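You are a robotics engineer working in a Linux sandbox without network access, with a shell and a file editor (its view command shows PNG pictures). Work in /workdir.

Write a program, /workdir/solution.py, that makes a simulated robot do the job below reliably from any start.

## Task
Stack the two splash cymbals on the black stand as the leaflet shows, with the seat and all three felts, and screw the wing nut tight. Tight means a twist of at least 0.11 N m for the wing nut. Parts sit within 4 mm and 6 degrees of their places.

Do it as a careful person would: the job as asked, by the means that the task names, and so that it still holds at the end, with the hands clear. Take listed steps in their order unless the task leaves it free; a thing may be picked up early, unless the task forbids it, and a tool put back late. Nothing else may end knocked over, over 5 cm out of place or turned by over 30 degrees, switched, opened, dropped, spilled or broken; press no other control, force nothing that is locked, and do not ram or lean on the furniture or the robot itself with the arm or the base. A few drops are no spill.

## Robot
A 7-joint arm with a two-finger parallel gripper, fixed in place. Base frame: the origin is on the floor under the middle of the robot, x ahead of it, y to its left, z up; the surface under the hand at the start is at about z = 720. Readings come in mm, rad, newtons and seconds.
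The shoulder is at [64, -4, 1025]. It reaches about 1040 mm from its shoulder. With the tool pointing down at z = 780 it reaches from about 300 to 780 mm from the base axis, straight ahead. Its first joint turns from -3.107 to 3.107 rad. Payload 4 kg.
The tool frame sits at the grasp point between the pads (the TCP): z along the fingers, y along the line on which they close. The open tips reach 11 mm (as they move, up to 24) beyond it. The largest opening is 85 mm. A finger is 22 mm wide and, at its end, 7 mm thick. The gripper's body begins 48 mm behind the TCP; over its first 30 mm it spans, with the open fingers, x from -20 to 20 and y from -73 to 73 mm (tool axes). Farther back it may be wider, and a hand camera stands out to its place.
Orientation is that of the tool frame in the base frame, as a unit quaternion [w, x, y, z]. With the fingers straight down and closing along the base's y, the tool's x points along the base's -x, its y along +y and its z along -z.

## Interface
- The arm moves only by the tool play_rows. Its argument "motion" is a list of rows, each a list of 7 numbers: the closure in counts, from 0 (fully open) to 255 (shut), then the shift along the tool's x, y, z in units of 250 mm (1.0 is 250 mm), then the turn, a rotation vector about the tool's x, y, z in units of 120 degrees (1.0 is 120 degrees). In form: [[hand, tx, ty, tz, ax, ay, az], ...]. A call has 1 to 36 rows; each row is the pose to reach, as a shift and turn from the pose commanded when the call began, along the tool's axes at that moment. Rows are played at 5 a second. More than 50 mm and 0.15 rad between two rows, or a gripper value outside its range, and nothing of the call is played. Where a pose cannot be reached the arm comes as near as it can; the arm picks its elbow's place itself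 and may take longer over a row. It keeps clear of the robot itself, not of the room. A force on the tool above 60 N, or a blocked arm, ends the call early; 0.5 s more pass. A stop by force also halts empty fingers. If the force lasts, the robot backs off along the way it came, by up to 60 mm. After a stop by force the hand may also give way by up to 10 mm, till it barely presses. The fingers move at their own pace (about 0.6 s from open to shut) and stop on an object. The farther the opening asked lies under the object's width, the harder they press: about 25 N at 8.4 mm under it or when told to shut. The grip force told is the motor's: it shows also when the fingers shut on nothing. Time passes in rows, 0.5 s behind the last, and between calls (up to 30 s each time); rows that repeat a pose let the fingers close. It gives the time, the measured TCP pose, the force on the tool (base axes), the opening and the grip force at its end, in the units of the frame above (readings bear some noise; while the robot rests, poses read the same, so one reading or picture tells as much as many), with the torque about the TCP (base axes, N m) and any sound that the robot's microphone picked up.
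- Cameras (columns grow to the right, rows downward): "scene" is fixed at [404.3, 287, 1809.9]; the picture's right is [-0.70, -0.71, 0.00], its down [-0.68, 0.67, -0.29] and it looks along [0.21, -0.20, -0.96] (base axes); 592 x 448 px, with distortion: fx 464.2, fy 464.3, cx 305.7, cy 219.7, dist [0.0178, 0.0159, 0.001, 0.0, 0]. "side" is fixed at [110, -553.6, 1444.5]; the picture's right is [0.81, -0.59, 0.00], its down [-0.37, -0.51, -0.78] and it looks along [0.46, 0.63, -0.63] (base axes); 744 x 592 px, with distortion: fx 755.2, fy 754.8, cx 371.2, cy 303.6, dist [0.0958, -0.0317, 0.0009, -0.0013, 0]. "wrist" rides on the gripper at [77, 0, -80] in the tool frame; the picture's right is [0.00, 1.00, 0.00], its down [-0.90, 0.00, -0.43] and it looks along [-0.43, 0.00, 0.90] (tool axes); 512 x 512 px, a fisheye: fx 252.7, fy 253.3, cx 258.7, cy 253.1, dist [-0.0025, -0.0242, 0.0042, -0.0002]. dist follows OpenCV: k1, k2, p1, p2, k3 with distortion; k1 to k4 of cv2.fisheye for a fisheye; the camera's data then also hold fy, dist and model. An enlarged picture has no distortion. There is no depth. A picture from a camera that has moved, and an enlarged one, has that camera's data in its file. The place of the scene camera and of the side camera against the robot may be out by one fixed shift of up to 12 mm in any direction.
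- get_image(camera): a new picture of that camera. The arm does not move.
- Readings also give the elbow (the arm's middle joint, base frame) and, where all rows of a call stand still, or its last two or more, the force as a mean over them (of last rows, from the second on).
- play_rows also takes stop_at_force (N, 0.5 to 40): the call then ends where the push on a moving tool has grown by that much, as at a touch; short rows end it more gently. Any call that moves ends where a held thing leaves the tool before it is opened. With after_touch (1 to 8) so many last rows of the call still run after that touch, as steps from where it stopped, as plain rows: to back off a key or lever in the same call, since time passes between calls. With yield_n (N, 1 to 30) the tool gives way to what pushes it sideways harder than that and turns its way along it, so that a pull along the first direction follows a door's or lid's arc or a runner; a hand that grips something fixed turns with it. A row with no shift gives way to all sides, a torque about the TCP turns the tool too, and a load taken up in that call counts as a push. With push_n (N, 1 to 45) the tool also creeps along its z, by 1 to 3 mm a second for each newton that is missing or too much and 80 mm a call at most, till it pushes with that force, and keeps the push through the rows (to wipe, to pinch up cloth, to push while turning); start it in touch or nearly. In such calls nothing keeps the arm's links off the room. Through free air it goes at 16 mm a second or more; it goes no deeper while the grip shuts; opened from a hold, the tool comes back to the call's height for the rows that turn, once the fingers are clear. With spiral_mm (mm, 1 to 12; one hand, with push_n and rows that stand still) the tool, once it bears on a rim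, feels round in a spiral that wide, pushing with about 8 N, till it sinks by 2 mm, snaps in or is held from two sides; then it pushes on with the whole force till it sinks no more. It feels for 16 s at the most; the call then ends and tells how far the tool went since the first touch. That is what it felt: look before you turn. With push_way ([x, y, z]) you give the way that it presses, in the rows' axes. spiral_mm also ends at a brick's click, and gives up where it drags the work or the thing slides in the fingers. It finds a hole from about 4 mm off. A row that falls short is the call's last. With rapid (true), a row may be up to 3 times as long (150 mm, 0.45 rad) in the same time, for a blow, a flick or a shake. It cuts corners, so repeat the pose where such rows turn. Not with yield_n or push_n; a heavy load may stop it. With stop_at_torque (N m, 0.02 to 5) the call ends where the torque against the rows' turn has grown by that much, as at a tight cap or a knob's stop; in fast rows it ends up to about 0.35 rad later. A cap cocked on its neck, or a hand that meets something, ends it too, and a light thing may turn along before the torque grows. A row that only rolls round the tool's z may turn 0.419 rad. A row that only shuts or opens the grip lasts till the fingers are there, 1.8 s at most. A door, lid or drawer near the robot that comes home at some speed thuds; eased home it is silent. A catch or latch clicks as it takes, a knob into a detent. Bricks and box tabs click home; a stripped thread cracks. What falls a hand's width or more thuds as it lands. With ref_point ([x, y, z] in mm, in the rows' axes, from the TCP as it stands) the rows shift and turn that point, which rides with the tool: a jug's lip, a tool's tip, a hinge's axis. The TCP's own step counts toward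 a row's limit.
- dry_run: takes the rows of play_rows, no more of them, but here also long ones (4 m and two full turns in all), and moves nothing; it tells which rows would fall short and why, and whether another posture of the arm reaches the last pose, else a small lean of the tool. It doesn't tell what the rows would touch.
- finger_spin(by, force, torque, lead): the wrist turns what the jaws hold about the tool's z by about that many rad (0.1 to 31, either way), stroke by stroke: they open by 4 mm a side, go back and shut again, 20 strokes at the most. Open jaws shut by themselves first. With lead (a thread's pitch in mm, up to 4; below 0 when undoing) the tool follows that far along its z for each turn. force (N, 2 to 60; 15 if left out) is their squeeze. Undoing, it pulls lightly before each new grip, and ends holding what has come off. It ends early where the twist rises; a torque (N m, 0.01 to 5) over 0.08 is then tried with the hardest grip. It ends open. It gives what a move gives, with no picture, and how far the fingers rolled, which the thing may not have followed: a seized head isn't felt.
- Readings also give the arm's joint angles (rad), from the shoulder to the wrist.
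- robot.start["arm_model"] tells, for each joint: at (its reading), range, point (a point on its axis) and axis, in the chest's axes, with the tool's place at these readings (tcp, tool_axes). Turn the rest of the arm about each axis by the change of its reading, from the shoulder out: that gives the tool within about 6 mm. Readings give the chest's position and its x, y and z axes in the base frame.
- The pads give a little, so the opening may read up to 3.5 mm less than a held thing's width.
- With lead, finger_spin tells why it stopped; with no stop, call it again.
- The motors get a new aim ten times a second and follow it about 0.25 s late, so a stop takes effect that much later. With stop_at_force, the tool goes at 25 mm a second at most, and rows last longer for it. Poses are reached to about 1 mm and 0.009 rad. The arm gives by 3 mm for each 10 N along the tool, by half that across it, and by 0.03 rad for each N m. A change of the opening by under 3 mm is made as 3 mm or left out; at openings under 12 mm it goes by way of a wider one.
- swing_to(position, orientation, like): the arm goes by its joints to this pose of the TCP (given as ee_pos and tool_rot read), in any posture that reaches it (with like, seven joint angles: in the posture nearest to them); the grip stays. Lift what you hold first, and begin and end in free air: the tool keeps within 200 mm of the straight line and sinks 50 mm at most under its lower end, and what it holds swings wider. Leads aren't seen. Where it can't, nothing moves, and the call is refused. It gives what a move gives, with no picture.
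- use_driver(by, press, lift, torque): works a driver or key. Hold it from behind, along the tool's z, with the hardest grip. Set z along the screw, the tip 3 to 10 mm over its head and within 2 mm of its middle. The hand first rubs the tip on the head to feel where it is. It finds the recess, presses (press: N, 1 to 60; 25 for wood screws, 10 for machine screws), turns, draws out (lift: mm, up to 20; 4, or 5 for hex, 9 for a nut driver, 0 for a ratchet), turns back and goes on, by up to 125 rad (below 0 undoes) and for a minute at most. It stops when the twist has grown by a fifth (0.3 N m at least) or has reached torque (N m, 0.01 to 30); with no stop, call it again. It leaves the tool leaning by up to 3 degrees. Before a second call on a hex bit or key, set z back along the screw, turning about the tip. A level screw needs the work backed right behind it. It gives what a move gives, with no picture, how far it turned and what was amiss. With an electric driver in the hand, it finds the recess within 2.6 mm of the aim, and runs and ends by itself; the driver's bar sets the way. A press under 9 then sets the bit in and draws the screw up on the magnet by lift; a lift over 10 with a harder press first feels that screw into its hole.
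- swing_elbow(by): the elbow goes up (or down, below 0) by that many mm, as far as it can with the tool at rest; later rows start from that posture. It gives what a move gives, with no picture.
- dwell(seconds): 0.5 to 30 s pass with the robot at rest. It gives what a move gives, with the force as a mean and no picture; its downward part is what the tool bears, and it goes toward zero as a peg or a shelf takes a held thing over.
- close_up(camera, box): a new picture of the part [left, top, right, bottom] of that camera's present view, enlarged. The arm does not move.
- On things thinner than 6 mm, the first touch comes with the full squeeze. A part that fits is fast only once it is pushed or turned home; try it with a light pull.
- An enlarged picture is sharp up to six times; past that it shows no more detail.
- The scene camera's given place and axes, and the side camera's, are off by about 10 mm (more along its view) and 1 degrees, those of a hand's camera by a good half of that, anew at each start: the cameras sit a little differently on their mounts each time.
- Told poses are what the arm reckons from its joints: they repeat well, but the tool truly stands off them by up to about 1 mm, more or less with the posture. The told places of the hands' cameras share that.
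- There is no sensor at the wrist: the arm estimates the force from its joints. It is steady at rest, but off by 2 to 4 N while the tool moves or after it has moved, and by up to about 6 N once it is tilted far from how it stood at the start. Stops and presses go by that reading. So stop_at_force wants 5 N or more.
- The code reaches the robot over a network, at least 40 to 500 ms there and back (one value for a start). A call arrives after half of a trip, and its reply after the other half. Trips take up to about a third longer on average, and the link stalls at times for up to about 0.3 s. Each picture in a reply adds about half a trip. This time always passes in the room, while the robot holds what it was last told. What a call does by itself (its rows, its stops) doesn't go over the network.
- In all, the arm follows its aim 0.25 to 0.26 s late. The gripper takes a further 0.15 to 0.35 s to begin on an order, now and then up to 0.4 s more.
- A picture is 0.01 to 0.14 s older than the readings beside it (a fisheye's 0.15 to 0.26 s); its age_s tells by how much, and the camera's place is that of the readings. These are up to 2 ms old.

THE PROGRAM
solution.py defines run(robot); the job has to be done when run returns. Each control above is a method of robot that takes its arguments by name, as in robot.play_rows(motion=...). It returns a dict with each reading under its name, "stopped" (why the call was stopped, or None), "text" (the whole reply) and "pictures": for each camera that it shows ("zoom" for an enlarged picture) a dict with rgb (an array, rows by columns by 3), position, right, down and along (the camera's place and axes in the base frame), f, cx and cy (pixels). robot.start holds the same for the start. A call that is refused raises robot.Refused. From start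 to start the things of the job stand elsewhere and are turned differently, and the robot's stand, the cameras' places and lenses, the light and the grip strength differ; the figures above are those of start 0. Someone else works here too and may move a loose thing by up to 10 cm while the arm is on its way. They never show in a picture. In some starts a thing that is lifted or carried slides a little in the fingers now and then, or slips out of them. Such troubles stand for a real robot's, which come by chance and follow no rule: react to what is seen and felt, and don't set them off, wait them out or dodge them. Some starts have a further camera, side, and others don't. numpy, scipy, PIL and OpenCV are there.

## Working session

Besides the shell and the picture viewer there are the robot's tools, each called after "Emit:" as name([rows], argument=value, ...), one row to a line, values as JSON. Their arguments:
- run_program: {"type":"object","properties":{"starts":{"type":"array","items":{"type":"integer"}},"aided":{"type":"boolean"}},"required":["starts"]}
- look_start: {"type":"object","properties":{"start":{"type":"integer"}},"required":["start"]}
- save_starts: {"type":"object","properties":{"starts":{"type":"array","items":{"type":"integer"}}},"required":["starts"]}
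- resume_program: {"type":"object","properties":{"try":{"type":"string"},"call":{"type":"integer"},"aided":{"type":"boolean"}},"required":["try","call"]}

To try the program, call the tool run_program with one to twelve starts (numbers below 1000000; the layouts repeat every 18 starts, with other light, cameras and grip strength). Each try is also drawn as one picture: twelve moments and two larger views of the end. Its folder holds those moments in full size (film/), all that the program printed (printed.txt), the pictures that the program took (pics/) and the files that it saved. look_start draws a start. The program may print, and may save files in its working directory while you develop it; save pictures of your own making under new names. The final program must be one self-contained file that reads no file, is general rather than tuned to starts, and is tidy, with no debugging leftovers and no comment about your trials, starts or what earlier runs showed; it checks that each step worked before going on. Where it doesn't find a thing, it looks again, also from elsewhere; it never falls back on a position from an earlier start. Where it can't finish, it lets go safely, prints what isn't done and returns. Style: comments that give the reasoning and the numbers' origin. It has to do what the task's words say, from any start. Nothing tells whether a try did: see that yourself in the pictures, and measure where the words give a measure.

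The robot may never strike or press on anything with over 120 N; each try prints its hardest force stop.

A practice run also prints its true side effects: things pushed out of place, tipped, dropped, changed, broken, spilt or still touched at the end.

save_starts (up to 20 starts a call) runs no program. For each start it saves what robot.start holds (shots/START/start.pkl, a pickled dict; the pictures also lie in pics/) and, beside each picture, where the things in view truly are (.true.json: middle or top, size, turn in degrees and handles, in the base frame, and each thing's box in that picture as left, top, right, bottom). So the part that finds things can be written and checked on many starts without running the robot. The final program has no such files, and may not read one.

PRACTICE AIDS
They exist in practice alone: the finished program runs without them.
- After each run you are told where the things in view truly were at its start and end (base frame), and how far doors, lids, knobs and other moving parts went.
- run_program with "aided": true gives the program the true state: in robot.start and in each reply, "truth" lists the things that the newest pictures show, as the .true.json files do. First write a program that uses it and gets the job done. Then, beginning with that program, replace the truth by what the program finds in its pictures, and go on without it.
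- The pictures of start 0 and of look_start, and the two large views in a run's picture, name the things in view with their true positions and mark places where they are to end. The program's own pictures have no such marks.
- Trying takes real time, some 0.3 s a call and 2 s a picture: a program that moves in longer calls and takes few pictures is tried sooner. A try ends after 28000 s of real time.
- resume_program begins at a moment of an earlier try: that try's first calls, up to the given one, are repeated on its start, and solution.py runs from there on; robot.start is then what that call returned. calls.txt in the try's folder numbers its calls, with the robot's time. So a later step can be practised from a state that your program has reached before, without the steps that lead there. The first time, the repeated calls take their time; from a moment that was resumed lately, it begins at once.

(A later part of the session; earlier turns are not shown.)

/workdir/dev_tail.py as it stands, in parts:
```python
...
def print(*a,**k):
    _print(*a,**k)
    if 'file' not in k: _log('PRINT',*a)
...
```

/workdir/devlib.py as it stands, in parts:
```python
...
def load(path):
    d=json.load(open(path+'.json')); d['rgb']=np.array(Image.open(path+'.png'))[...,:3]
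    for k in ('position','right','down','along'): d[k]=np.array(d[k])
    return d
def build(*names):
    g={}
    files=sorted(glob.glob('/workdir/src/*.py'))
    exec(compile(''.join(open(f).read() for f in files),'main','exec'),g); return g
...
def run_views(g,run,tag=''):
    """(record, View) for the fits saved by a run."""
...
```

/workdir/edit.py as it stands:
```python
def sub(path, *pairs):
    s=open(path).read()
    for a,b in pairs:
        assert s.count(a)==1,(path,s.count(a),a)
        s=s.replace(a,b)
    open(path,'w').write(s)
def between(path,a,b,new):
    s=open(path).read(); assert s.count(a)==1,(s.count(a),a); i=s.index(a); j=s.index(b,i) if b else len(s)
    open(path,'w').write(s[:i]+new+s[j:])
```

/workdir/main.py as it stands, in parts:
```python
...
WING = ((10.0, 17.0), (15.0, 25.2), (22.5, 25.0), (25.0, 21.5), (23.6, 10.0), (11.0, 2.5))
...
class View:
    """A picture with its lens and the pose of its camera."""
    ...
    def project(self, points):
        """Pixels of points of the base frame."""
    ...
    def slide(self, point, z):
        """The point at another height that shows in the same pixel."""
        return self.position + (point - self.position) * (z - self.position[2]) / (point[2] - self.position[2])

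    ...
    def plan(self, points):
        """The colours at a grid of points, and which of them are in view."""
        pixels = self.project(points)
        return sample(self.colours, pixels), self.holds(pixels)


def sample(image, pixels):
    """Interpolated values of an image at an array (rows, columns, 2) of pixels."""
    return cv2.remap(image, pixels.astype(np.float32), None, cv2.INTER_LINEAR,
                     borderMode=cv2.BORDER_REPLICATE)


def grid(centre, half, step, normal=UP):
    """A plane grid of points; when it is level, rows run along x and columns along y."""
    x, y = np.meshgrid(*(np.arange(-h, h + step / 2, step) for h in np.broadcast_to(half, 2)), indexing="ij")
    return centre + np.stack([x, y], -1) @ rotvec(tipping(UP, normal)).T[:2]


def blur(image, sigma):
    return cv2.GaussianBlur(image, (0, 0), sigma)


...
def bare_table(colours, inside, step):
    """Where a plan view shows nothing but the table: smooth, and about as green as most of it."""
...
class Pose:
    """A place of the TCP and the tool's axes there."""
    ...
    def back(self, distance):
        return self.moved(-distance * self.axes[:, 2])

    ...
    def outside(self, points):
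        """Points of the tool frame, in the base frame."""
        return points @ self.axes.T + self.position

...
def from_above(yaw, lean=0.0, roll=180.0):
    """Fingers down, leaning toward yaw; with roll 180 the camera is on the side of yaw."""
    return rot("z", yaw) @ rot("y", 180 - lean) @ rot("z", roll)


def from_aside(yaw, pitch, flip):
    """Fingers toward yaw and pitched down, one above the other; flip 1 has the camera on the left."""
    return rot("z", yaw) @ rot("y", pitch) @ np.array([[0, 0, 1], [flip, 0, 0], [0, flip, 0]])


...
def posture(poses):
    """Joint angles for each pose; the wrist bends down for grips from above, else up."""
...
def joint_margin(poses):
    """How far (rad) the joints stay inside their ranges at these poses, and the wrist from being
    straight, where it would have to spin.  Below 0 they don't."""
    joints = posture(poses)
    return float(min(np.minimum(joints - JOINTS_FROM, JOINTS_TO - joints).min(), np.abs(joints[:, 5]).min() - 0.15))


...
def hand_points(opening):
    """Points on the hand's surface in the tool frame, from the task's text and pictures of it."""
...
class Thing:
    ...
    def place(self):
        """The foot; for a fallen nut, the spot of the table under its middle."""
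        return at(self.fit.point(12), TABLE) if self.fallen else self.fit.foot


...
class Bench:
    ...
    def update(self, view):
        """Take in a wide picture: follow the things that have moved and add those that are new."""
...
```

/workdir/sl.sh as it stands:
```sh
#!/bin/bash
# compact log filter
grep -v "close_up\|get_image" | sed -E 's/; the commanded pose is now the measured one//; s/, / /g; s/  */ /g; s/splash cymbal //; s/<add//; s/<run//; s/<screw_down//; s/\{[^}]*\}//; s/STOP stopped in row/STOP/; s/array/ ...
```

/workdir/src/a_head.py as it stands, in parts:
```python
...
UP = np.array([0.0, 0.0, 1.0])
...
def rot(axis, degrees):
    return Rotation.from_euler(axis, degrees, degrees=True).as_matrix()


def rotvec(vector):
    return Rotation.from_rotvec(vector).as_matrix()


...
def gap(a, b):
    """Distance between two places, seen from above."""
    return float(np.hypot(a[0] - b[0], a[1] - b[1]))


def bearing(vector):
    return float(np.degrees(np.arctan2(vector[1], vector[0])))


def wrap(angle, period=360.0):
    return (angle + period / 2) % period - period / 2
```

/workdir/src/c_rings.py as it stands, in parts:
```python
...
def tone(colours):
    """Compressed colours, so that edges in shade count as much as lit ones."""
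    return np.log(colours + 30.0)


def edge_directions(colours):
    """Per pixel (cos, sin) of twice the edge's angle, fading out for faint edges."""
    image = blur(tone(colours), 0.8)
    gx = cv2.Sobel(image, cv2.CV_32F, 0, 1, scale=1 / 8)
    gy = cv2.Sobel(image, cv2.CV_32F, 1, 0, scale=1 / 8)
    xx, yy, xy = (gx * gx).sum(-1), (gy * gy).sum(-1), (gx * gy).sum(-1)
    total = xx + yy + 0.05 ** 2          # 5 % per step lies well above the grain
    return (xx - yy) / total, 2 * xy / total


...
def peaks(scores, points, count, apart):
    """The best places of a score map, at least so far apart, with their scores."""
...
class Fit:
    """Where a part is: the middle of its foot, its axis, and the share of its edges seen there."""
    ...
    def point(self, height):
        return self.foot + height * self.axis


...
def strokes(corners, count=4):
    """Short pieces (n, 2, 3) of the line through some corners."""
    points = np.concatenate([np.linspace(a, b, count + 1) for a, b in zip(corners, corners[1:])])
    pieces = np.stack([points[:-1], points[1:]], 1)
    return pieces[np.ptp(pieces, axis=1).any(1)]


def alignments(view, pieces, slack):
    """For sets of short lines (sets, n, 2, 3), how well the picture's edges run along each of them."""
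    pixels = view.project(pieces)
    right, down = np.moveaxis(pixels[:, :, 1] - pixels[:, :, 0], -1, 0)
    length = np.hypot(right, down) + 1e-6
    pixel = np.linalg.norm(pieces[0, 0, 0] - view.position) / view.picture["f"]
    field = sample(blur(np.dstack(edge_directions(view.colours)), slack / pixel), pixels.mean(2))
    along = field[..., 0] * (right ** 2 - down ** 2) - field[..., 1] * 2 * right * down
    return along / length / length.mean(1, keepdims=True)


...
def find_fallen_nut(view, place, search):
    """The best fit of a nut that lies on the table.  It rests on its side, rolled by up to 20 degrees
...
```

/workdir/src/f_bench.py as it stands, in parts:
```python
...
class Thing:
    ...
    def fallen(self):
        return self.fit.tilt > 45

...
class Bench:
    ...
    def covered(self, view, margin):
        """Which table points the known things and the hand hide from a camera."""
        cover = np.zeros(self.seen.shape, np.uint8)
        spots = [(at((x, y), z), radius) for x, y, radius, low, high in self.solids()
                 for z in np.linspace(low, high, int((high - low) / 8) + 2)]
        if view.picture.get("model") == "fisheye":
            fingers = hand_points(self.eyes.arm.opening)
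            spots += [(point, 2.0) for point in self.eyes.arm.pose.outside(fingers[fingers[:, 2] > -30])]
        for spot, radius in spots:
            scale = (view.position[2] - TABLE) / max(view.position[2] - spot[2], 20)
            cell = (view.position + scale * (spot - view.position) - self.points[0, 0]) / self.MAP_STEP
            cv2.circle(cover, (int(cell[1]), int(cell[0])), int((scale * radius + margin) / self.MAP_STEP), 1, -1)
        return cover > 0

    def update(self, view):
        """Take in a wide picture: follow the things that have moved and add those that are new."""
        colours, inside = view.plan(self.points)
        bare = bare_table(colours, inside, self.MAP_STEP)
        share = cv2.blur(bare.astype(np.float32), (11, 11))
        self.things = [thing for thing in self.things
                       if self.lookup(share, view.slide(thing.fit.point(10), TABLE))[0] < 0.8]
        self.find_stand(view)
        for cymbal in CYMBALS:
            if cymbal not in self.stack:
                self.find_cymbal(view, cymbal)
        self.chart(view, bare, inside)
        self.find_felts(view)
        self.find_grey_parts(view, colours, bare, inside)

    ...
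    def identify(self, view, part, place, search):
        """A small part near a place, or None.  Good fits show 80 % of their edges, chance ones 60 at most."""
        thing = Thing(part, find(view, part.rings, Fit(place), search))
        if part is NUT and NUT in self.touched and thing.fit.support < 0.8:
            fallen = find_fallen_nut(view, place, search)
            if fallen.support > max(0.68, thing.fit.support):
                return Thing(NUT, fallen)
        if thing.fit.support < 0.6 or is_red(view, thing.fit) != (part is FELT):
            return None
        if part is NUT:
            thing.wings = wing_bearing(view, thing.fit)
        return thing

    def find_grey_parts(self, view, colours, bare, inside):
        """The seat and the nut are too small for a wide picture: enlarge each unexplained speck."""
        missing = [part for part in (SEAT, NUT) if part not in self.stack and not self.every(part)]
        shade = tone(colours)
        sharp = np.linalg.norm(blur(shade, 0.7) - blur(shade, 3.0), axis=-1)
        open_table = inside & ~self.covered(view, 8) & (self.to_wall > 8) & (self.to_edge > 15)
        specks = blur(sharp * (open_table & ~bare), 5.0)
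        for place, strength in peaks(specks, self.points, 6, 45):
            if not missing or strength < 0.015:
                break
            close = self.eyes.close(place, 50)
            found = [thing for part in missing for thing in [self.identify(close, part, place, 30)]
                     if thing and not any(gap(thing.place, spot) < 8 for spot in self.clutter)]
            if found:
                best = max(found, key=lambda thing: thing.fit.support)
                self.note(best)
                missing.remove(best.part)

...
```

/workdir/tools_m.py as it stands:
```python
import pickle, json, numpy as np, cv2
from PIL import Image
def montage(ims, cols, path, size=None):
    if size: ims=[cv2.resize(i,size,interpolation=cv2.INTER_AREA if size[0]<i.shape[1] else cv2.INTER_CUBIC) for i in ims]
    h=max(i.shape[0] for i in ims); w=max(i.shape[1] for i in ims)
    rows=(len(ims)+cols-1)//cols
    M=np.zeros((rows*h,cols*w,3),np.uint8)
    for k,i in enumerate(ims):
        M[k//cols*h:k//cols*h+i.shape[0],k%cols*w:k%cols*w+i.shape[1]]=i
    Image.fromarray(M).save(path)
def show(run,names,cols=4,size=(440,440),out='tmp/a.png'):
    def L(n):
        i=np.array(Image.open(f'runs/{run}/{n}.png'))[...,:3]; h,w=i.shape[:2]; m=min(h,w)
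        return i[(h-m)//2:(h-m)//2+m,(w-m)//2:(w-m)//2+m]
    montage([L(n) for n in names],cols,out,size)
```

```bash
cd /workdir && for s in 39 41; do echo == $s; awk '/DROPPED/{f=1} f' runs/018_start$s/log.txt | grep "TRUE wing\|FALLEN f\|GRIP\|PRINT\|FIND.*sight" | head -14 | W=125 ./sl.sh; done; echo == 42;  awk '/TAKEN upright after 1/{exit} /DROPPED/{f=1} f' runs/018_start42/log.txt | grep "TRUE wing\|FALLEN f\|GRIP\|PRINT" | head -8 | W=125 ./sl.sh;  awk '/TAKEN upright after 1/{f=1} f' runs/018_start42/log.txt | grep "TRUE wing\|FALLEN f\|GRIP\|PRINT\|STOP" | head -18 | W=125 ./sl.sh; echo == 46; awk '/DROPPED/{f=1} f' runs/018_start46/log.txt | grep "TRUE wing\|FALLEN f\|GRIP\|PRINT" | head -22 | W=125 ./sl.sh
```

```text
== 39
 61.1 PRINT DROPPED
 65.2 FALLEN f021 identify<find_grey_parts<update [446.5 24. 731. ] dir 63 tilt 90 sup 0.81
 65.2 GRIP wing nut [441.1 13.3 731. ] (15 9 ([0.3 0.8 0. 1.9 0.4 0.6 0.7]))
 72.2 FIND f022 identify<sight<pick nut [452.1 31.6 720. ] d [5.6 7.6 0. ] tilt 0.0 sup 0.72
 72.2 FALLEN f023 identify<sight<pick [449. 22.5 731. ] dir 69 tilt 90 sup 0.67
 72.2 PRINT the wing nut has moved
 79.5 GRIP wing nut [452.1 31.6 720. ] (0 13 ([ 0.1 0.7 0. 2. -0. 0.4 0.6]))
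 84.6 FIND f025 identify<sight<pick nut [445.8 18.9 720. ] d [ -6.3 -12.7 0. ] tilt 0.0 sup 0.68
 84.6 FALLEN f026 identify<sight<pick [447.6 23.1 731. ] dir 57 tilt 90 sup 0.71
 84.6 PRINT the wing nut has moved
 91.5 GRIP wing nut [441. 13.1 731. ] (0 18 ([ 0.1 0.7 0. 2.1 0. 0.4 -0.4]))
 96.4 FIND f028 identify<sight<pick nut [434.4 33. 720. ] d [-13.2 9.9 0. ] tilt 0.0 sup 0.63
 96.4 FALLEN f029 identify<sight<pick [445.1 25.6 731. ] dir 60 tilt 90 sup 0.59
 96.4 PRINT the wing nut has moved
== 41
 58.6 PRINT DROPPED
 64.0 FALLEN f025 identify<find_grey_parts<update [ 663. -235.5 731. ] dir -44 tilt 90 sup 0.81
 64.0 GRIP wing nut [ 654.3 -227.2 731. ] (5 27 ([-0.4 1.2 0. 0.8 -0. 1.2 -0.5]))
 73.2 FIND f026 identify<sight<pick nut [ 665.4 -239.9 720. ] d [ 2.4 -4.4 0. ] tilt 0.0 sup 0.66
 73.2 FALLEN f027 identify<sight<pick [ 658.5 -233.5 731. ] dir -46 tilt 90 sup 0.62
 73.2 PRINT the wing nut has moved
 82.2 GRIP wing nut [ 665.4 -239.9 720. ] (0 35 ([-0.4 1.1 0. 1. 0. 1.1 -0. ]))
 89.2 FIND f029 identify<sight<pick nut [ 653.6 -232.1 720. ] d [-11.9 7.7 0. ] tilt 0.0 sup 0.58
 89.2 FALLEN f030 identify<sight<pick [ 657.9 -234.9 731. ] dir -32 tilt 90 sup 0.70
 89.2 PRINT the wing nut has moved
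 98.0 GRIP wing nut [ 647.7 -228.6 731. ] (5 27 ([-0.4 1.2 0. 0.8 -0. 1.2 -0.2]))
 106.0 FIND f032 identify<sight<pick nut [ 665.8 -239.6 720. ] d [ 7.9 -4.7 0. ] tilt 0.0 sup 0.65
 106.0 FALLEN f033 identify<sight<pick [ 657.9 -233.9 731. ] dir -32 tilt 90 sup 0.66
 106.0 PRINT the wing nut has moved
== 42
 58.7 PRINT DROPPED
 64.5 GRIP wing nut [538.6 -39.4 720. ] (0 33 ([-0.1 0.8 0. 1.7 -0. 0.6 0.8]))
 75.8 TRUE wing nut [540.0 -40.0 733.0] tilt 0 yaw 41.0 [720.0 745.0]
 78.0 TRUE wing nut [539.0 -40.0 923.0] tilt 0 yaw 41.0 [910.0 936.0]
 78.0 PRINT TAKEN upright after 1
 80.2 #49 swing<travel 0 p [544.9 -46.3 936.3] F [0.2 1.5 0.8] Tz -0.03 w 0.0 21.9 q3/7 -0.012 0.543 STOP the held thing left
 80.2 TRUE wing nut [594.0 -75.0 731.0] tilt 96 yaw 57.0 [719.0 744.0]
 80.2 PRINT the held thing left the tool
 81.4 TRUE wing nut [597.0 -78.0 731.0] tilt 90 yaw 57.0 [720.0 742.0]
 87.2 FALLEN f027 identify<find_grey_parts<update [598. -78.5 731. ] dir 146 tilt 90 sup 0.89
 87.2 GRIP wing nut [607.9 -85.3 731. ] (15 35 ([-0.1 0.8 0. 1.8 0.4 0.3 2.2]))
 98.7 FALLEN f029 identify<sight<pick [601.5 -78. 731. ] dir 147 tilt 90 sup 0.80
 102.4 FALLEN f031 identify<sight<pick [600.5 -77.5 731. ] dir 147 tilt 90 sup 0.78
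 105.1 TRUE wing nut [599.0 -76.0 731.0] tilt 90 yaw 54.0 [720.0 742.0]
 107.5 TRUE wing nut [557.0 -47.0 922.0] tilt 90 yaw 54.0 [911.0 933.0]
 115.4 TRUE wing nut [533.0 -83.0 891.0] tilt 90 yaw -56.0 [870.0 913.0]
 123.2 TRUE wing nut [581.0 -93.0 926.0] tilt 16 yaw -170.0 [910.0 943.0]
 124.4 #68 move<put_down<take 6 p [578.4 -82.5 843.3] F [-0.9 -0.6 0.4] Tz 0.02 w 18.5 3.1 q3/7 0.042 -2.583 STOP 3: the held
 124.4 TRUE wing nut [476.0 -95.0 744.0] tilt 90 yaw 10.0 [725.0 763.0]
 124.4 PRINT stopped in row 3: the held thing left the tool
 136.9 FALLEN f034 identify<find_grey_parts<update [1064. 121. 731.] dir -119 tilt 90 sup 0.44
 136.9 FALLEN f036 identify<find_grey_parts<update [478.5 -99.5 731. ] dir 101 tilt 90 sup 0.85
== 46
 62.4 PRINT DROPPED
 67.2 FALLEN f016 identify<find_grey_parts<update [1104.5 185. 731. ] dir 135 tilt 90 sup 0.57
 67.2 GRIP wing nut [416.2 56. 720. ] (0 75 ([ 0.2 0.7 0. 2.2 -0. 0.3 1.5]))
 81.9 TRUE wing nut [419.0 59.0 733.0] tilt 0 yaw 95.0 [720.0 745.0]
 84.2 TRUE wing nut [419.0 58.0 922.0] tilt 0 yaw 95.0 [909.0 934.0]
 84.2 PRINT TAKEN upright after 1
 87.6 TRUE wing nut [419.0 60.0 921.0] tilt 0 yaw 44.0 [909.0 934.0]
 89.4 TRUE wing nut [413.0 65.0 818.0] tilt 36 yaw 44.0 [801.0 835.0]
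 91.5 TRUE wing nut [319.0 175.0 731.0] tilt 90 yaw 29.0 [712.0 750.0]
 93.0 PRINT DROPPED
 97.8 FALLEN f022 identify<find_grey_parts<update [1103.5 184.5 731. ] dir 126 tilt 90 sup 0.59
 97.8 FALLEN f024 identify<find_grey_parts<update [ 692.5 -180. 731. ] dir -63 tilt 134 sup 0.37
 97.8 FALLEN f026 identify<find_grey_parts<update [ 688.5 -227.5 731. ] dir 114 tilt 90 sup 0.36
 97.8 FALLEN f028 identify<find_grey_parts<update [496. 277. 731.] dir 33 tilt 134 sup 0.31
 97.8 FALLEN f030 identify<find_grey_parts<update [1062.5 162. 731. ] dir -117 tilt 90 sup 0.49
 97.8 FALLEN f032 identify<find_grey_parts<update [477.5 328. 731. ] dir -3 tilt 90 sup 0.26
 108.5 FALLEN f035 identify<find_grey_parts<update [369.5 141.5 731. ] dir 138 tilt 134 sup 0.53
 108.5 FALLEN f037 identify<find_grey_parts<update [500. 228.5 731. ] dir 50 tilt 134 sup 0.52
 108.5 FALLEN f039 identify<find_grey_parts<update [429. 325.5 731. ] dir -158 tilt 90 sup 0.43
 108.5 FALLEN f041 identify<find_grey_parts<update [422.5 229.5 731. ] dir -147 tilt 134 sup 0.51
 108.5 FALLEN f043 identify<find_grey_parts<update [366. 412.5 731. ] dir 42 tilt 134 sup 0.45
 108.5 FALLEN f045 identify<find_grey_parts<update [341.5 309. 731. ] dir 18 tilt 90 sup 0.55
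```

```bash
cd /workdir && python3 -c "
from tools_m import *
import glob
G=lambda s,n: glob.glob(f'runs/018_start{s}/f{n:03d}*')[0]
fs=[G(39,23),G(39,26),G(39,29),G(41,27),G(41,30),G(42,31),G(42,36)]
montage([np.array(Image.open(f)) for f in fs]+[np.array(Image.open(sorted(glob.glob('runs/018_start46/pics/*wrist.png'))[-5]))[...,:3]],4,'tmp/a.png',(440,440))"; grep "pick<\|put_down" runs/018_start42/log.txt | grep "#" | awk '$1>98 && $1<125' | W=120 ./sl.sh
```

```text
 98.7 #58 move<pick<take 5 p [578.4 -64.8 797.6] F [-0.1 0.0 1.6] Tz 0.06 w 66.0 0.2 q3/7 0.016 2.316 
 100.4 #60 move<pick<take 2 p [587.2 -67.9 775.6] F [-0.1 1.4 1.7] Tz 0.08 w 66.0 0.1 q3/7 0.023 2.307 
 102.4 #61 feel<pick<take 7  p [593.8 -72.3 745.1] F [1.8 0.9 0.6] Tz 0.26 w 66.0 0.1 q3/7 0.035 2.293 
 105.1 #63 grip<pick<take 3 p [594.0 -72.4 745.1] F [2.0 1.0 0.6] Tz 0.23 w 50.4 26.8 q3/7 0.035 2.293 
 107.5 #64 move<pick<take 9 p [551.9 -43.5 936.0] F [0.0 0.2 -1.4] Tz 0.13 w 50.4 27.0 q3/7 -0.065 2.367 
 124.4 #68 move<put_down<take 6 p [578.4 -82.5 843.3] F [-0.9 -0.6 0.4] Tz 0.02 w 18.5 3.1 q3/7 0.042 -2.583 STOP 3: the
```

View /workdir/tmp/a.png

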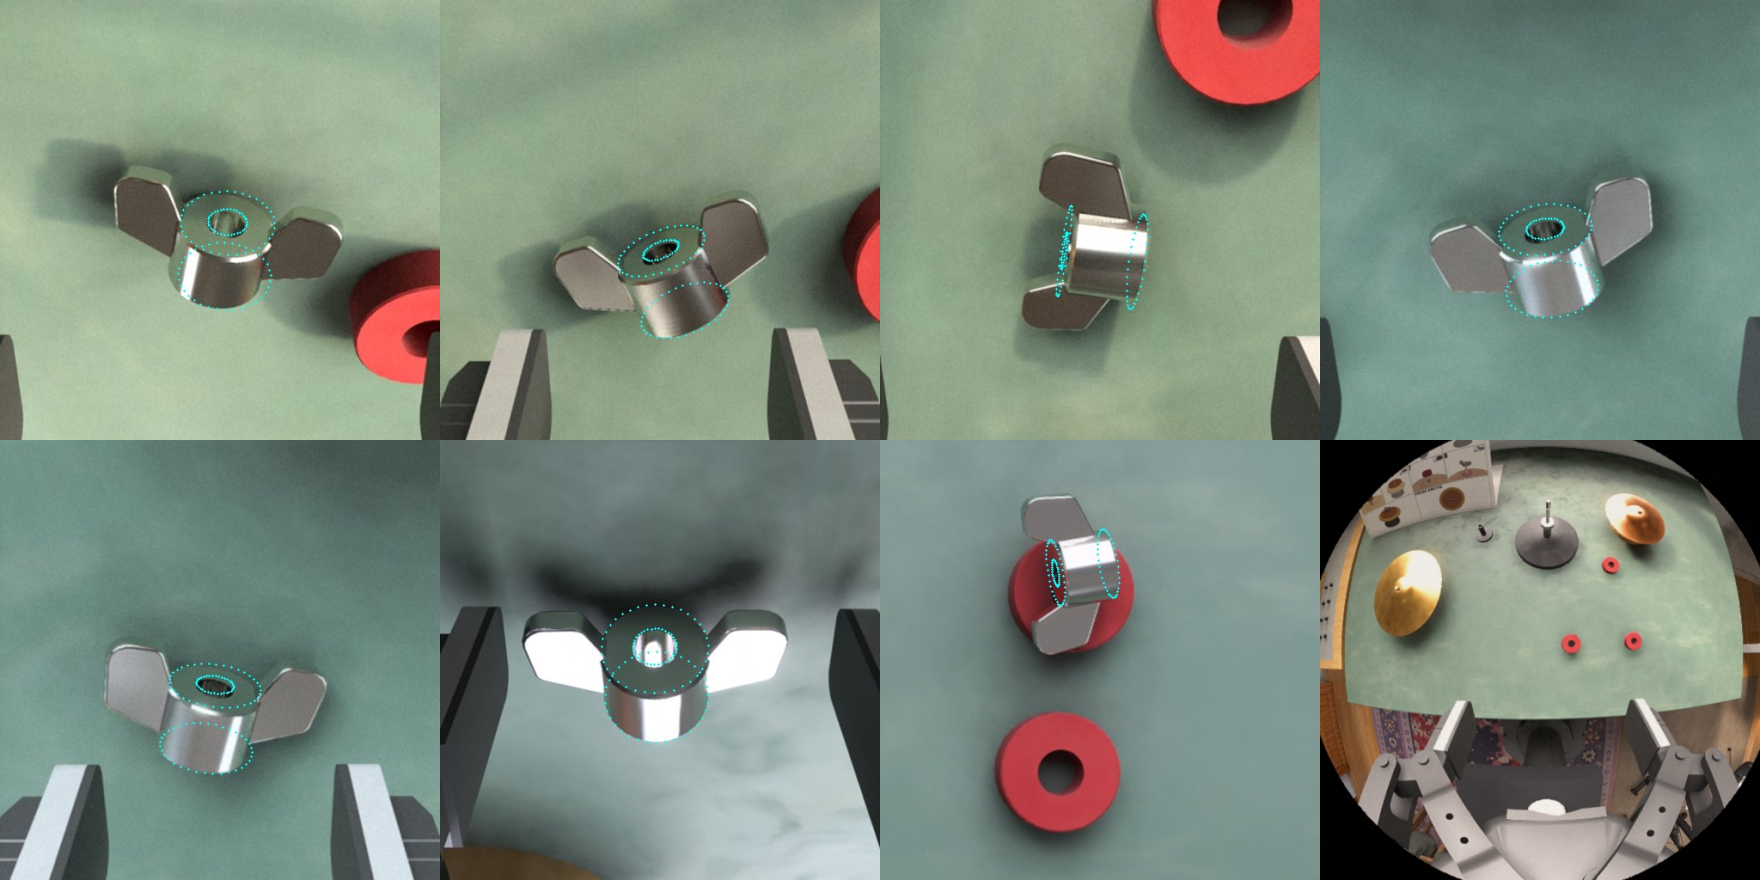

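```bash
cd /workdir && python3 -c "
from tools_m import *
import glob
W=sorted(glob.glob('runs/018_start46/pics/*wrist.png'))
print(len(W))
ims=[np.array(Image.open(f))[...,:3] for f in W[-5:]][:0]
import json
for f in W[-6:]: print(f[-14:],json.load(open(f[:-4]+'.json'))['position'])
ims=[np.array(Image.open(f))[...,:3] for f in (W[-2],W[-1])]+[np.array(Image.open('runs/018_start46/map.png'))[::-1,::-1].copy()]
montage(ims,3,'tmp/a.png')"
```

```text
24
/167_wrist.png [437.2, -0.3, 1165.1]
/170_wrist.png [437.2, -0.3, 1165.1]
/173_wrist.png [437.2, -0.3, 1165.1]
/177_wrist.png [437.2, -0.3, 1165.1]
/180_wrist.png [437.2, -0.3, 1165.1]
/183_wrist.png [437.2, -0.3, 1165.1]
```

View /workdir/tmp/a.png

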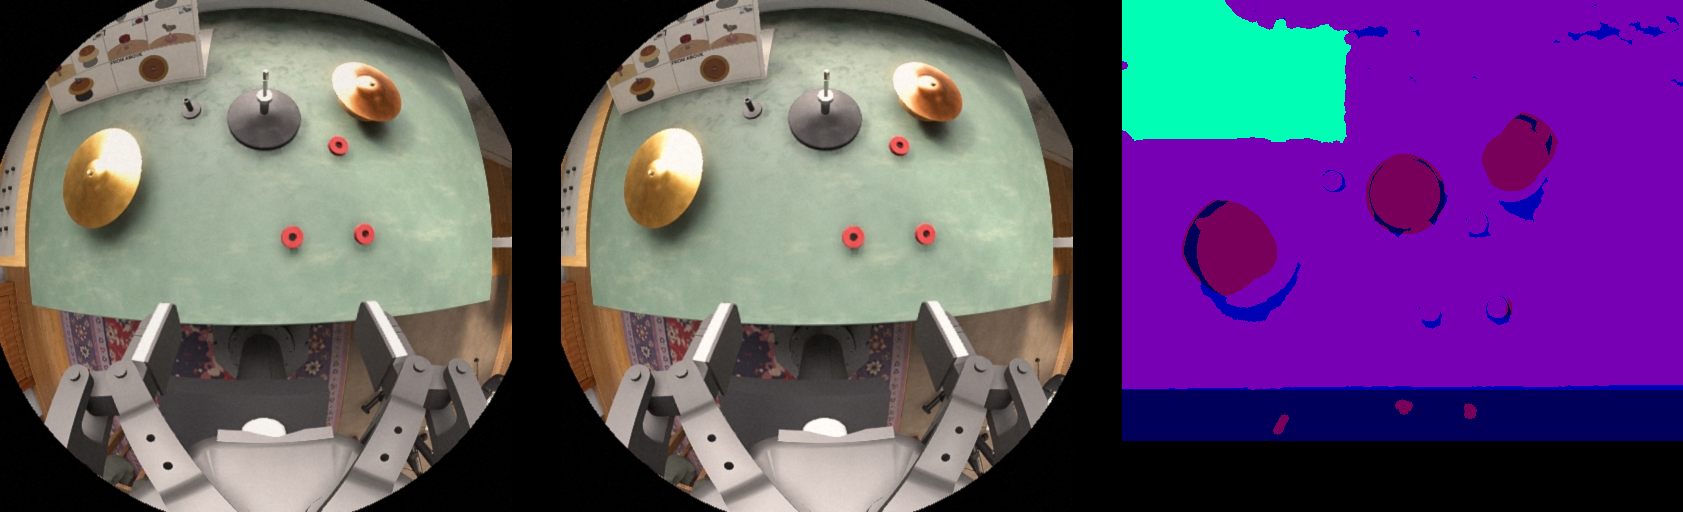

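```bash
cd /workdir && awk '$1>108' runs/018_start46/log.txt | grep "FALLEN f.*sup 0.[6-9]\|GRIP\|BENCH" | head -8 | sed "s/('felt[^)]*)//g" | W=200 ./sl.sh; grep -c swing runs/018_start46/log.txt; python3 - <<'E'
from devlib import *
g=build(); globals().update(g)
for x,y in ((319,175),(330,0),(360,0),(400,0)):
  for lean,yaw in ((0,0),(15,180),(25,180),(15,90),(25,90),(25,0)):
    p=Pose([x,y,745],from_above(yaw+bearing([x-60,y]),lean,0 if yaw==180 else 180)); print(x,y,lean,yaw,posture([p])[0],'%.2f'%joint_margin([p,p.back(100),p.back(190)]))
E
```

```text
 108.5 BENCH [693.7 -5.4 720. ] [('seat' [719.0 141.0] 0.0) ('large' [581.0 309.0] 0.0) ('small' [753.0 -215.0] 0.0) ] cpu 5.9
 118.8 BENCH [693.7 -5.4 720. ] [('seat' [719.0 141.0] 0.0) ('large' [583.0 308.0] 0.0) ('small' [757.0 -217.0] 0.0) ] cpu 5.8
 130.0 BENCH [693.7 -5.4 720. ] [('seat' [719.0 141.0] 0.0) ('large' [583.0 308.0] 0.0) ('small' [757.0 -217.0] 0.0) ] cpu 6.2
 141.9 BENCH [693.7 -5.4 720. ] [('seat' [719.0 141.0] 0.0) ('small' [757.0 -217.0] 0.0) ('large' [583.0 310.0] 0.0) ] cpu 5.9
 152.8 BENCH [693.7 -5.4 720. ] [('seat' [719.0 141.0] 0.0) ('large' [581.0 309.0] 0.0) ('small' [755.0 -212.0] 0.0) ] cpu 6.3
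 163.6 FALLEN f109 identify<find_grey_parts<update [312. 286.5 731. ] dir -178 tilt 134 sup 0.60
 163.6 BENCH [693.7 -5.4 720. ] [('seat' [719.0 141.0] 0.0) ('large' [578.0 307.0] 0.0) ('small' [753.0 -215.0] 0.0) ] cpu 6.0
 173.9 FALLEN f125 identify<find_grey_parts<update [ 374. -113. 731.] dir -96 tilt 134 sup 0.68
19
319 175 0 0 [ 0.59  0.64  0.    2.31  0.    0.2  -0.  ] 0.05
319 175 15 180 [ 0.59  0.73  0.    2.05 -0.    0.62 -0.  ] 0.39
319 175 25 180 [ 0.59  0.83  0.    1.88 -0.    0.88 -0.  ] 0.46
319 175 15 90 [ 0.34  0.68  0.    2.28 -0.8   0.36  2.6 ] 0.16
319 175 25 90 [ 0.2   0.74  0.    2.23 -0.89  0.53  2.82] -0.02
319 175 25 0 [ 0.59  0.81  0.    2.73  3.14  0.84 -3.14] -0.35
330 0 0 0 [ 0.    0.62  0.    2.44 -0.    0.08  0.  ] -0.07
330 0 15 180 [-0.    0.7   0.    2.19 -0.    0.52 -0.  ] 0.25
330 0 25 180 [-0.    0.79  0.    2.02 -0.    0.77 -0.  ] 0.42
330 0 15 90 [-0.29  0.66  0.    2.41 -1.04  0.29  2.89] -0.09
330 0 25 90 [-0.45  0.73  0.    2.35 -1.    0.47  3.01] -0.21
330 0 25 0 [ 0.    0.98  0.    2.89 -3.14  1.17 -3.14] -0.48
360 0 0 0 [ 0.    0.63  0.    2.35 -0.    0.16  0.  ] 0.01
360 0 15 180 [-0.    0.72  0.    2.09 -0.    0.59 -0.  ] 0.35
360 0 25 180 [-0.    0.81  0.    1.92 -0.    0.85 -0.  ] 0.48
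360 0 15 90 [-0.26  0.67  0.    2.31 -0.86  0.34  2.67] 0.13
360 0 25 90 [-0.41  0.74  0.    2.26 -0.92  0.51  2.87] -0.07
360 0 25 0 [ 0.    0.85  0.    2.78 -3.14  0.92 -3.14] -0.39
400 0 0 0 [ 0.    0.66  0.    2.22 -0.    0.27  0.  ] 0.12
400 0 15 180 [-0.    0.76  0.    1.95 -0.    0.69 -0.  ] 0.49
400 0 25 180 [-0.    0.86  0.    1.78 -0.    0.94 -0.  ] 0.40
400 0 15 90 [-0.23  0.7   0.    2.19 -0.69  0.4   2.46] 0.25
400 0 25 90 [-0.37  0.76  0.    2.14 -0.83  0.57  2.71] 0.09
400 0 25 0 [ 0.    0.76  0.    2.64 -3.14  0.7  -3.14] -0.34
```

```bash
cd /workdir && python3 -c "
from tools_m import *
import glob,json
W=sorted(glob.glob('runs/018_start46/pics/*wrist.png'))
S=[f for f in W if json.load(open(f[:-4]+'.json'))['position'][1]>150]
print(S)
ims=[np.array(Image.open(f))[...,:3] for f in S[:2]]+[np.array(Image.open(glob.glob('runs/018_start46/f125*')[0]))]
montage(ims,3,'tmp/a.png')"; grep "FALLEN f" runs/018_start46/log.txt | awk '$1>125 && $1<156' | W=120 ./sl.sh | cut -d' ' -f2,6-
```

```text
['runs/018_start46/pics/086_wrist.png', 'runs/018_start46/pics/108_wrist.png', 'runs/018_start46/pics/139_wrist.png']
130.0 [348.5 331.5 731. ] dir -10 tilt 90 sup 0.48
130.0 [314. 301.5 731. ] dir 34 tilt 90 sup 0.50
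130.0 [ 696. -211. 731.] dir -15 tilt 90 sup 0.43
130.0 [281. 406. 731.] dir -180 tilt 90 sup 0.41
130.0 [ 711. -256. 731.] dir 44 tilt 134 sup 0.47
130.0 [349. 364. 731.] dir -171 tilt 134 sup 0.33
141.9 [ 389.5 -380. 731. ] dir 6 tilt 90 sup 0.59
141.9 [ 388. -392. 731.] dir 17 tilt 134 sup 0.49
141.9 [ 312. -480. 731.] dir -150 tilt 90 sup 0.39
141.9 [ 302.5 -542.5 731. ] dir 29 tilt 134 sup 0.47
141.9 [ 290.5 -529.5 731. ] dir -20 tilt 134 sup 0.56
141.9 [ 375.5 -359.5 731. ] dir -24 tilt 90 sup 0.43
152.8 [1101. 184. 731.] dir 126 tilt 90 sup 0.57
152.8 [1031.5 254.5 731. ] dir -3 tilt 134 sup 0.53
152.8 [ 691.5 -179.5 731. ] dir -57 tilt 134 sup 0.41
152.8 [1044. 158.5 731. ] dir -120 tilt 90 sup 0.51
152.8 [ 706.5 -253. 731. ] dir 15 tilt 134 sup 0.35
152.8 [484. 339. 731.] dir 3 tilt 134 sup 0.27
```

View /workdir/tmp/a.png

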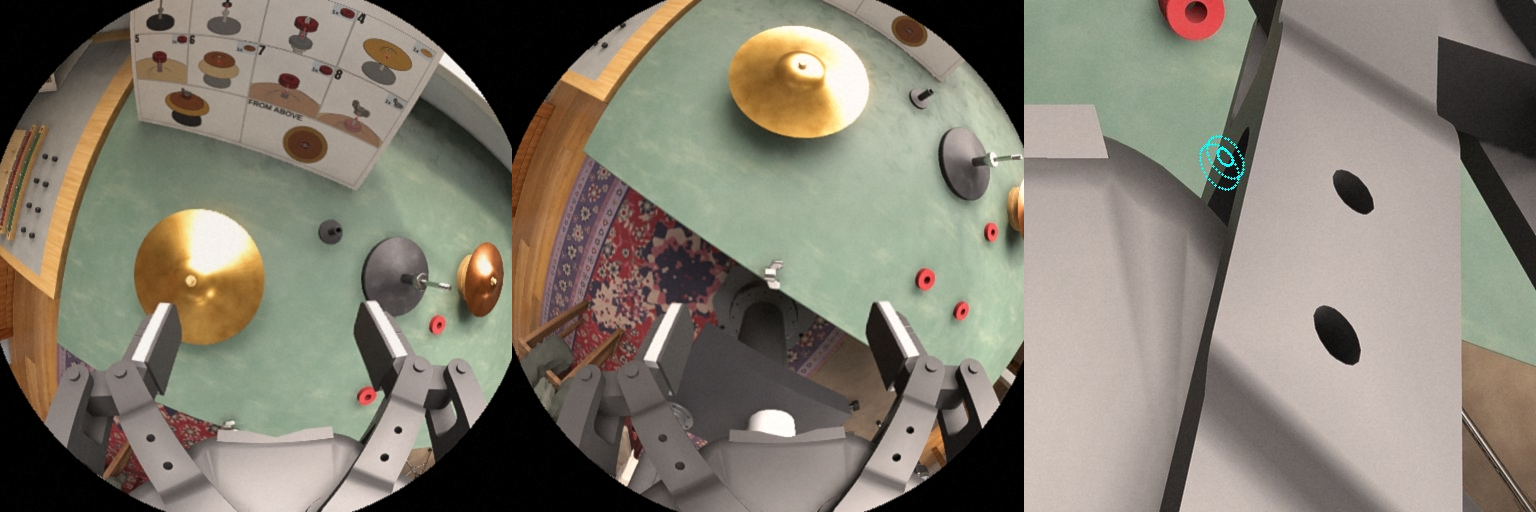

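```bash
cd /workdir && python3 - <<'E'
from edit import *
between('src/c_rings.py','def find_fallen_nut','def ring_tone','''def find_fallen_nut(view, place, search):
    """The best fit of a nut that lies near a place.  It rests on its side, rolled by up to 20 degrees
    onto a wing, or on its head, tipped by 44; either way its axis is 11 mm high at 12 from the foot."""
    arc = [(11 * np.cos(a), 11 * np.sin(a)) for a in np.linspace(0.3, np.pi - 0.3, 7)]
    outline = np.concatenate([strokes([(end * r, 2.5, z - 12) for r, z in WING], 3) for end in (1, -1)]
                             + [strokes([(x, y, z - 12) for x, y in arc], 1) for z in (0, 17)])

    def best_of(middles, frames, slack):
        pieces = middles.reshape(-1, 1, 1, 1, 3) + outline @ frames.transpose(0, 2, 1)[:, None]
        best = alignments(view, pieces.reshape(-1, *outline.shape), slack).mean(1).argmax()
        return middles.reshape(-1, 3)[best // len(frames)], frames[best % len(frames)]

    nudges, fits = np.array(list(product((0, -1, 1), repeat=3))), []
    for pitch, roll in ((0, -15), (0, 15), (44, 0)):
        frames = np.array([from_aside(yaw, pitch, 1) @ rot("z", roll) for yaw in range(0, 360, 10)])
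        middle, frame = best_of(grid(place + 11 * UP, search, 3.0), frames, 1.5)
        for step in (1.2, 1.2, 0.8, 0.8, 0.5, 0.5, 0.3, 0.3):
            ways = np.array([*view.axes.T[:2], 0.02 * (middle - view.position)])     # right, down, farther
            middle, frame = best_of(middle + step * nudges @ ways, rotvec(0.06 * step * nudges) @ frame, step)
        near = middle + outline @ frame.T + 0.35 * nudges[:, None, None]
        support = float(alignments(view, near, 0.2).max(0).mean())
        fits.append(Fit(view.slide(middle, place[2] + 11) - 12 * frame[:, 2], frame[:, 2], support))
    return max(fits, key=lambda fit: fit.support)


''')
E
cat > t12.py <<'E'
from devlib import *
g=build(); globals().update(g)
R={'lying':[],'upright':[],'other':[]}
for run in ['016_start49','016_start51','016_start52','018_start39','018_start41','018_start42','018_start46']:
    n=0
    for d,v in run_views(g,run,'' ):
        if not d['tag'].endswith('_nut') or 'line_up' in d['tag']: continue
        T=[t for t in d['truth'] if t['name']=='wing nut']
        near=T and gap(T[0]['centre'],d['guess'][0])<d['search']+3
        if not near:
            n+=1
            if n>12: continue
        F=find_fallen_nut(v,d['guess'][0],d['search'])
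        k='other' if not near else 'lying' if T[0]['tilt']>45 else 'upright'
        R[k].append((F.support,d['support']))
        if k=='lying': print(run[-2:],d['n'],d['search'],'e',(F.point(12.5)-T[0]['centre'])[:2].round(),'%.0f %.0f %.2f'%(wrap(bearing(F.axis)-T[0]['yaw']-90,180),F.tilt,F.support),'up %.2f'%d['support'])
for k,v in R.items(): v=np.array(v); print(k,len(v),np.percentile(v[:,0],[0,10,50,90,100]),np.percentile(v[:,1],[0,10,50,90,100]),np.percentile(v[:,0]-v[:,1],[0,10,50,90,100]))
E
python3 t12.py
```

```text
49 81 30 e [ 0. -0.] 0 88 0.87 up 0.47
51 93 30 e [-2. -2.] -1 82 0.77 up 0.53
52 94 30 e [-11.  -4.] -43 131 0.37 up 0.33
39 20 30 e [-1. -2.] 1 86 0.79 up 0.64
39 22 14 e [ 1. -4.] 0 89 0.78 up 0.72
39 25 14 e [-0. -3.] -1 85 0.77 up 0.68
39 28 14 e [-1. -2.] -0 87 0.75 up 0.63
39 31 14 e [-0. -2.] -1 86 0.78 up 0.62
39 36 14 e [-0. -1.] 0 86 0.79 up 0.67
39 39 14 e [-1. -2.] -0 87 0.78 up 0.65
39 52 14 e [-1. -1.] 1 84 0.80 up 0.67
39 55 14 e [ 0. -3.] -1 86 0.74 up 0.63
39 58 14 e [-1. -2.] -1 87 0.74 up 0.62
41 24 30 e [ 2. -3.] -2 89 0.83 up 0.51
41 26 14 e [-2. -0.] -1 86 0.71 up 0.66
41 29 14 e [-3. -1.] -1 85 0.72 up 0.58
41 32 14 e [-2. -0.] -1 87 0.72 up 0.65
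41 35 14 e [-1. -1.] 1 85 0.67 up 0.52
41 38 30 e [ 2. -2.] -2 88 0.84 up 0.49
41 77 30 e [0. 2.] 1 89 0.86 up 0.52
41 79 14 e [-2. -1.] -0 86 0.72 up 0.64
41 82 14 e [-2. -1.] 2 85 0.67 up 0.55
41 85 30 e [ 2. -2.] -1 89 0.83 up 0.38
41 126 30 e [ 2. -3.] -1 88 0.83 up 0.48
41 165 30 e [-0.  2.] 1 90 0.85 up 0.42
41 167 14 e [-2. -1.] -3 84 0.71 up 0.64
41 170 14 e [-2. -1.] 1 86 0.66 up 0.48
41 173 30 e [ 2. -2.] -2 88 0.83 up 0.42
42 26 30 e [0. 0.] -2 83 0.90 up 0.29
42 28 14 e [3. 1.] -1 88 0.83 up 0.76
42 30 7 e [3. 1.] -1 89 0.79 up 0.47
42 35 30 e [ 2. -3.] -0 85 0.83 up 0.42
42 37 14 e [ -2. -10.] -29 92 0.52 up 0.54
42 42 30 e [ 2. -3.] -1 85 0.82 up 0.42
42 87 30 e [-13. -12.] -24 75 0.55 up 0.48
lying 35 [0.37 0.66 0.78 0.85 0.9 ] [0.29 0.42 0.54 0.67 0.76] [-0.02  0.06  0.14  0.41  0.6 ]
upright 47 [0.3  0.32 0.38 0.61 0.69] [0.42 0.82 0.92 0.97 0.98] [-0.64 -0.62 -0.54 -0.15  0.13]
other 61 [0.28 0.34 0.48 0.64 0.82] [0.14 0.24 0.39 0.63 0.7 ] [-0.33 -0.11  0.11  0.25  0.43]
```

```bash
cd /workdir && python3 - <<'E'
from edit import *
sub('src/c_rings.py',
('''def edge_directions(colours):
    """Per pixel (cos, sin) of twice the edge's angle, fading out for faint edges."""
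    image = blur(tone(colours), 0.8)
    gx = cv2.Sobel(image, cv2.CV_32F, 0, 1, scale=1 / 8)
    gy = cv2.Sobel(image, cv2.CV_32F, 1, 0, scale=1 / 8)''',
'''def edge_directions(colours, step=1.0):
    """Per pixel (cos, sin) of twice the edge's angle, fading out for faint edges.  A step is the
    size of the finest detail that counts, in pixels."""
    image = blur(tone(colours), 0.8 * step)
    gx = cv2.Sobel(image, cv2.CV_32F, 0, 1, scale=step / 8)
    gy = cv2.Sobel(image, cv2.CV_32F, 1, 0, scale=step / 8)'''),
('''    field = sample(blur(np.dstack(edge_directions(view.colours)), slack / pixel), pixels.mean(2))
''','''    directions = np.dstack(edge_directions(view.colours, max(1.0, 0.4 / pixel)))
    field = sample(blur(directions, slack / pixel), pixels.mean(2))
'''))
E
python3 t12.py | awk 'NR%3==0 || /^[luo]/'
```

```text
52 94 30 e [-11.  -4.] -43 134 0.39 up 0.33
39 25 14 e [ 0. -3.] -1 84 0.88 up 0.68
39 36 14 e [-1. -1.] -0 88 0.86 up 0.67
39 55 14 e [-0. -4.] -1 85 0.84 up 0.63
41 26 14 e [-2.  0.] -2 85 0.80 up 0.66
41 35 14 e [-1. -1.] 1 85 0.78 up 0.52
41 79 14 e [-2. -0.] -2 86 0.82 up 0.64
41 126 30 e [ 2. -3.] -1 88 0.83 up 0.48
41 170 14 e [-2. -1.] 1 86 0.75 up 0.48
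42 28 14 e [-7.  8.] 8 139 0.61 up 0.76
42 37 14 e [ -2. -10.] -29 92 0.58 up 0.54
lying 35 [0.39 0.67 0.83 0.88 0.93] [0.29 0.42 0.54 0.67 0.76] [-0.15  0.14  0.23  0.45  0.62]
upright 47 [0.36 0.37 0.5  0.65 0.82] [0.42 0.82 0.92 0.97 0.98] [-0.59 -0.55 -0.44 -0.13  0.13]
other 61 [0.28 0.34 0.49 0.64 0.85] [0.14 0.24 0.39 0.63 0.7 ] [-0.2  -0.11  0.11  0.25  0.43]
```

```bash
cd /workdir && sed -i 's/for pitch, roll in ((0, -15), (0, 15), (44, 0)):/for pitch, roll in ((0, -18), (0, 0), (0, 18), (44, 0)):/' src/c_rings.py && python3 t12.py | awk '/^42/ || /^[luo]/'
python3 - <<'E'
from edit import *
sub('src/f_bench.py',
('''        """A small part near a place, or None.  Good fits show 80 % of their edges, chance ones 60 at most."""''',
 '''        """A small part near a place, or None.  True fits mostly show 80 % of their edges, false ones under 70."""'''),
('''            if fallen.support > max(0.68, thing.fit.support):''','''            if fallen.support > max(0.7, thing.fit.support):'''),
('''        colours, inside = view.plan(self.points)
        bare = bare_table(colours, inside, self.MAP_STEP)
        share''','''        colours, inside = view.plan(self.points)
        inside &= view.project(self.points)[..., 1] < view.project(self.finger_tips(view))[1] - 8
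        bare = bare_table(colours, inside, self.MAP_STEP)
        share'''),
('''        if view.picture.get("model") == "fisheye":
            fingers = hand_points(self.eyes.arm.opening)
            spots += [(point, 2.0) for point in self.eyes.arm.pose.outside(fingers[fingers[:, 2] > -30])]
''',''),
('"""Which table points the known things and the hand hide from a camera."""','"""Which table points the known things hide from a camera."""'),
('(self.to_wall > 8) & (self.to_edge > 15)','(self.to_wall > 8) & (self.to_edge > 8)'),
('peaks(specks, self.points, 6, 45)','peaks(specks, self.points, 8, 45)'))
E
python3 - <<'E'
from devlib import *
g=build(); globals().update(g)
v=View(load('runs/018_start46/pics/108_wrist')); 
for f in sorted(glob.glob('runs/018_start46/pics/*_wrist.json'))[:4]:
    v=View(load(f[:-5])); a=np.column_stack([v.picture[k] for k in ('right','down','along')])
    print(f, v.picture['cy'])
E
```

```text
42 26 30 e [-0.  0.] -2 82 0.91 up 0.29
42 28 14 e [3. 1.] -0 88 0.94 up 0.76
42 30 7 e [3. 1.] -2 89 0.93 up 0.47
42 35 30 e [ 2. -3.] -0 85 0.86 up 0.42
42 37 14 e [ -2. -10.] -29 91 0.58 up 0.54
42 42 30 e [ 2. -3.] -0 84 0.86 up 0.42
42 87 30 e [-13. -12.] -23 71 0.63 up 0.48
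lying 35 [0.39 0.76 0.83 0.9  0.94] [0.29 0.42 0.54 0.67 0.76] [0.04 0.16 0.22 0.45 0.62]
upright 47 [0.35 0.39 0.47 0.65 0.77] [0.42 0.82 0.92 0.97 0.98] [-0.59 -0.55 -0.46 -0.13  0.15]
other 61 [0.28 0.34 0.5  0.66 0.85] [0.14 0.24 0.39 0.63 0.7 ] [-0.19 -0.11  0.11  0.26  0.43]
runs/018_start46/pics/000_wrist.json 253.1
runs/018_start46/pics/003_wrist.json 253.1
runs/018_start46/pics/009_wrist.json 253.1
runs/018_start46/pics/012_wrist.json 253.1
```

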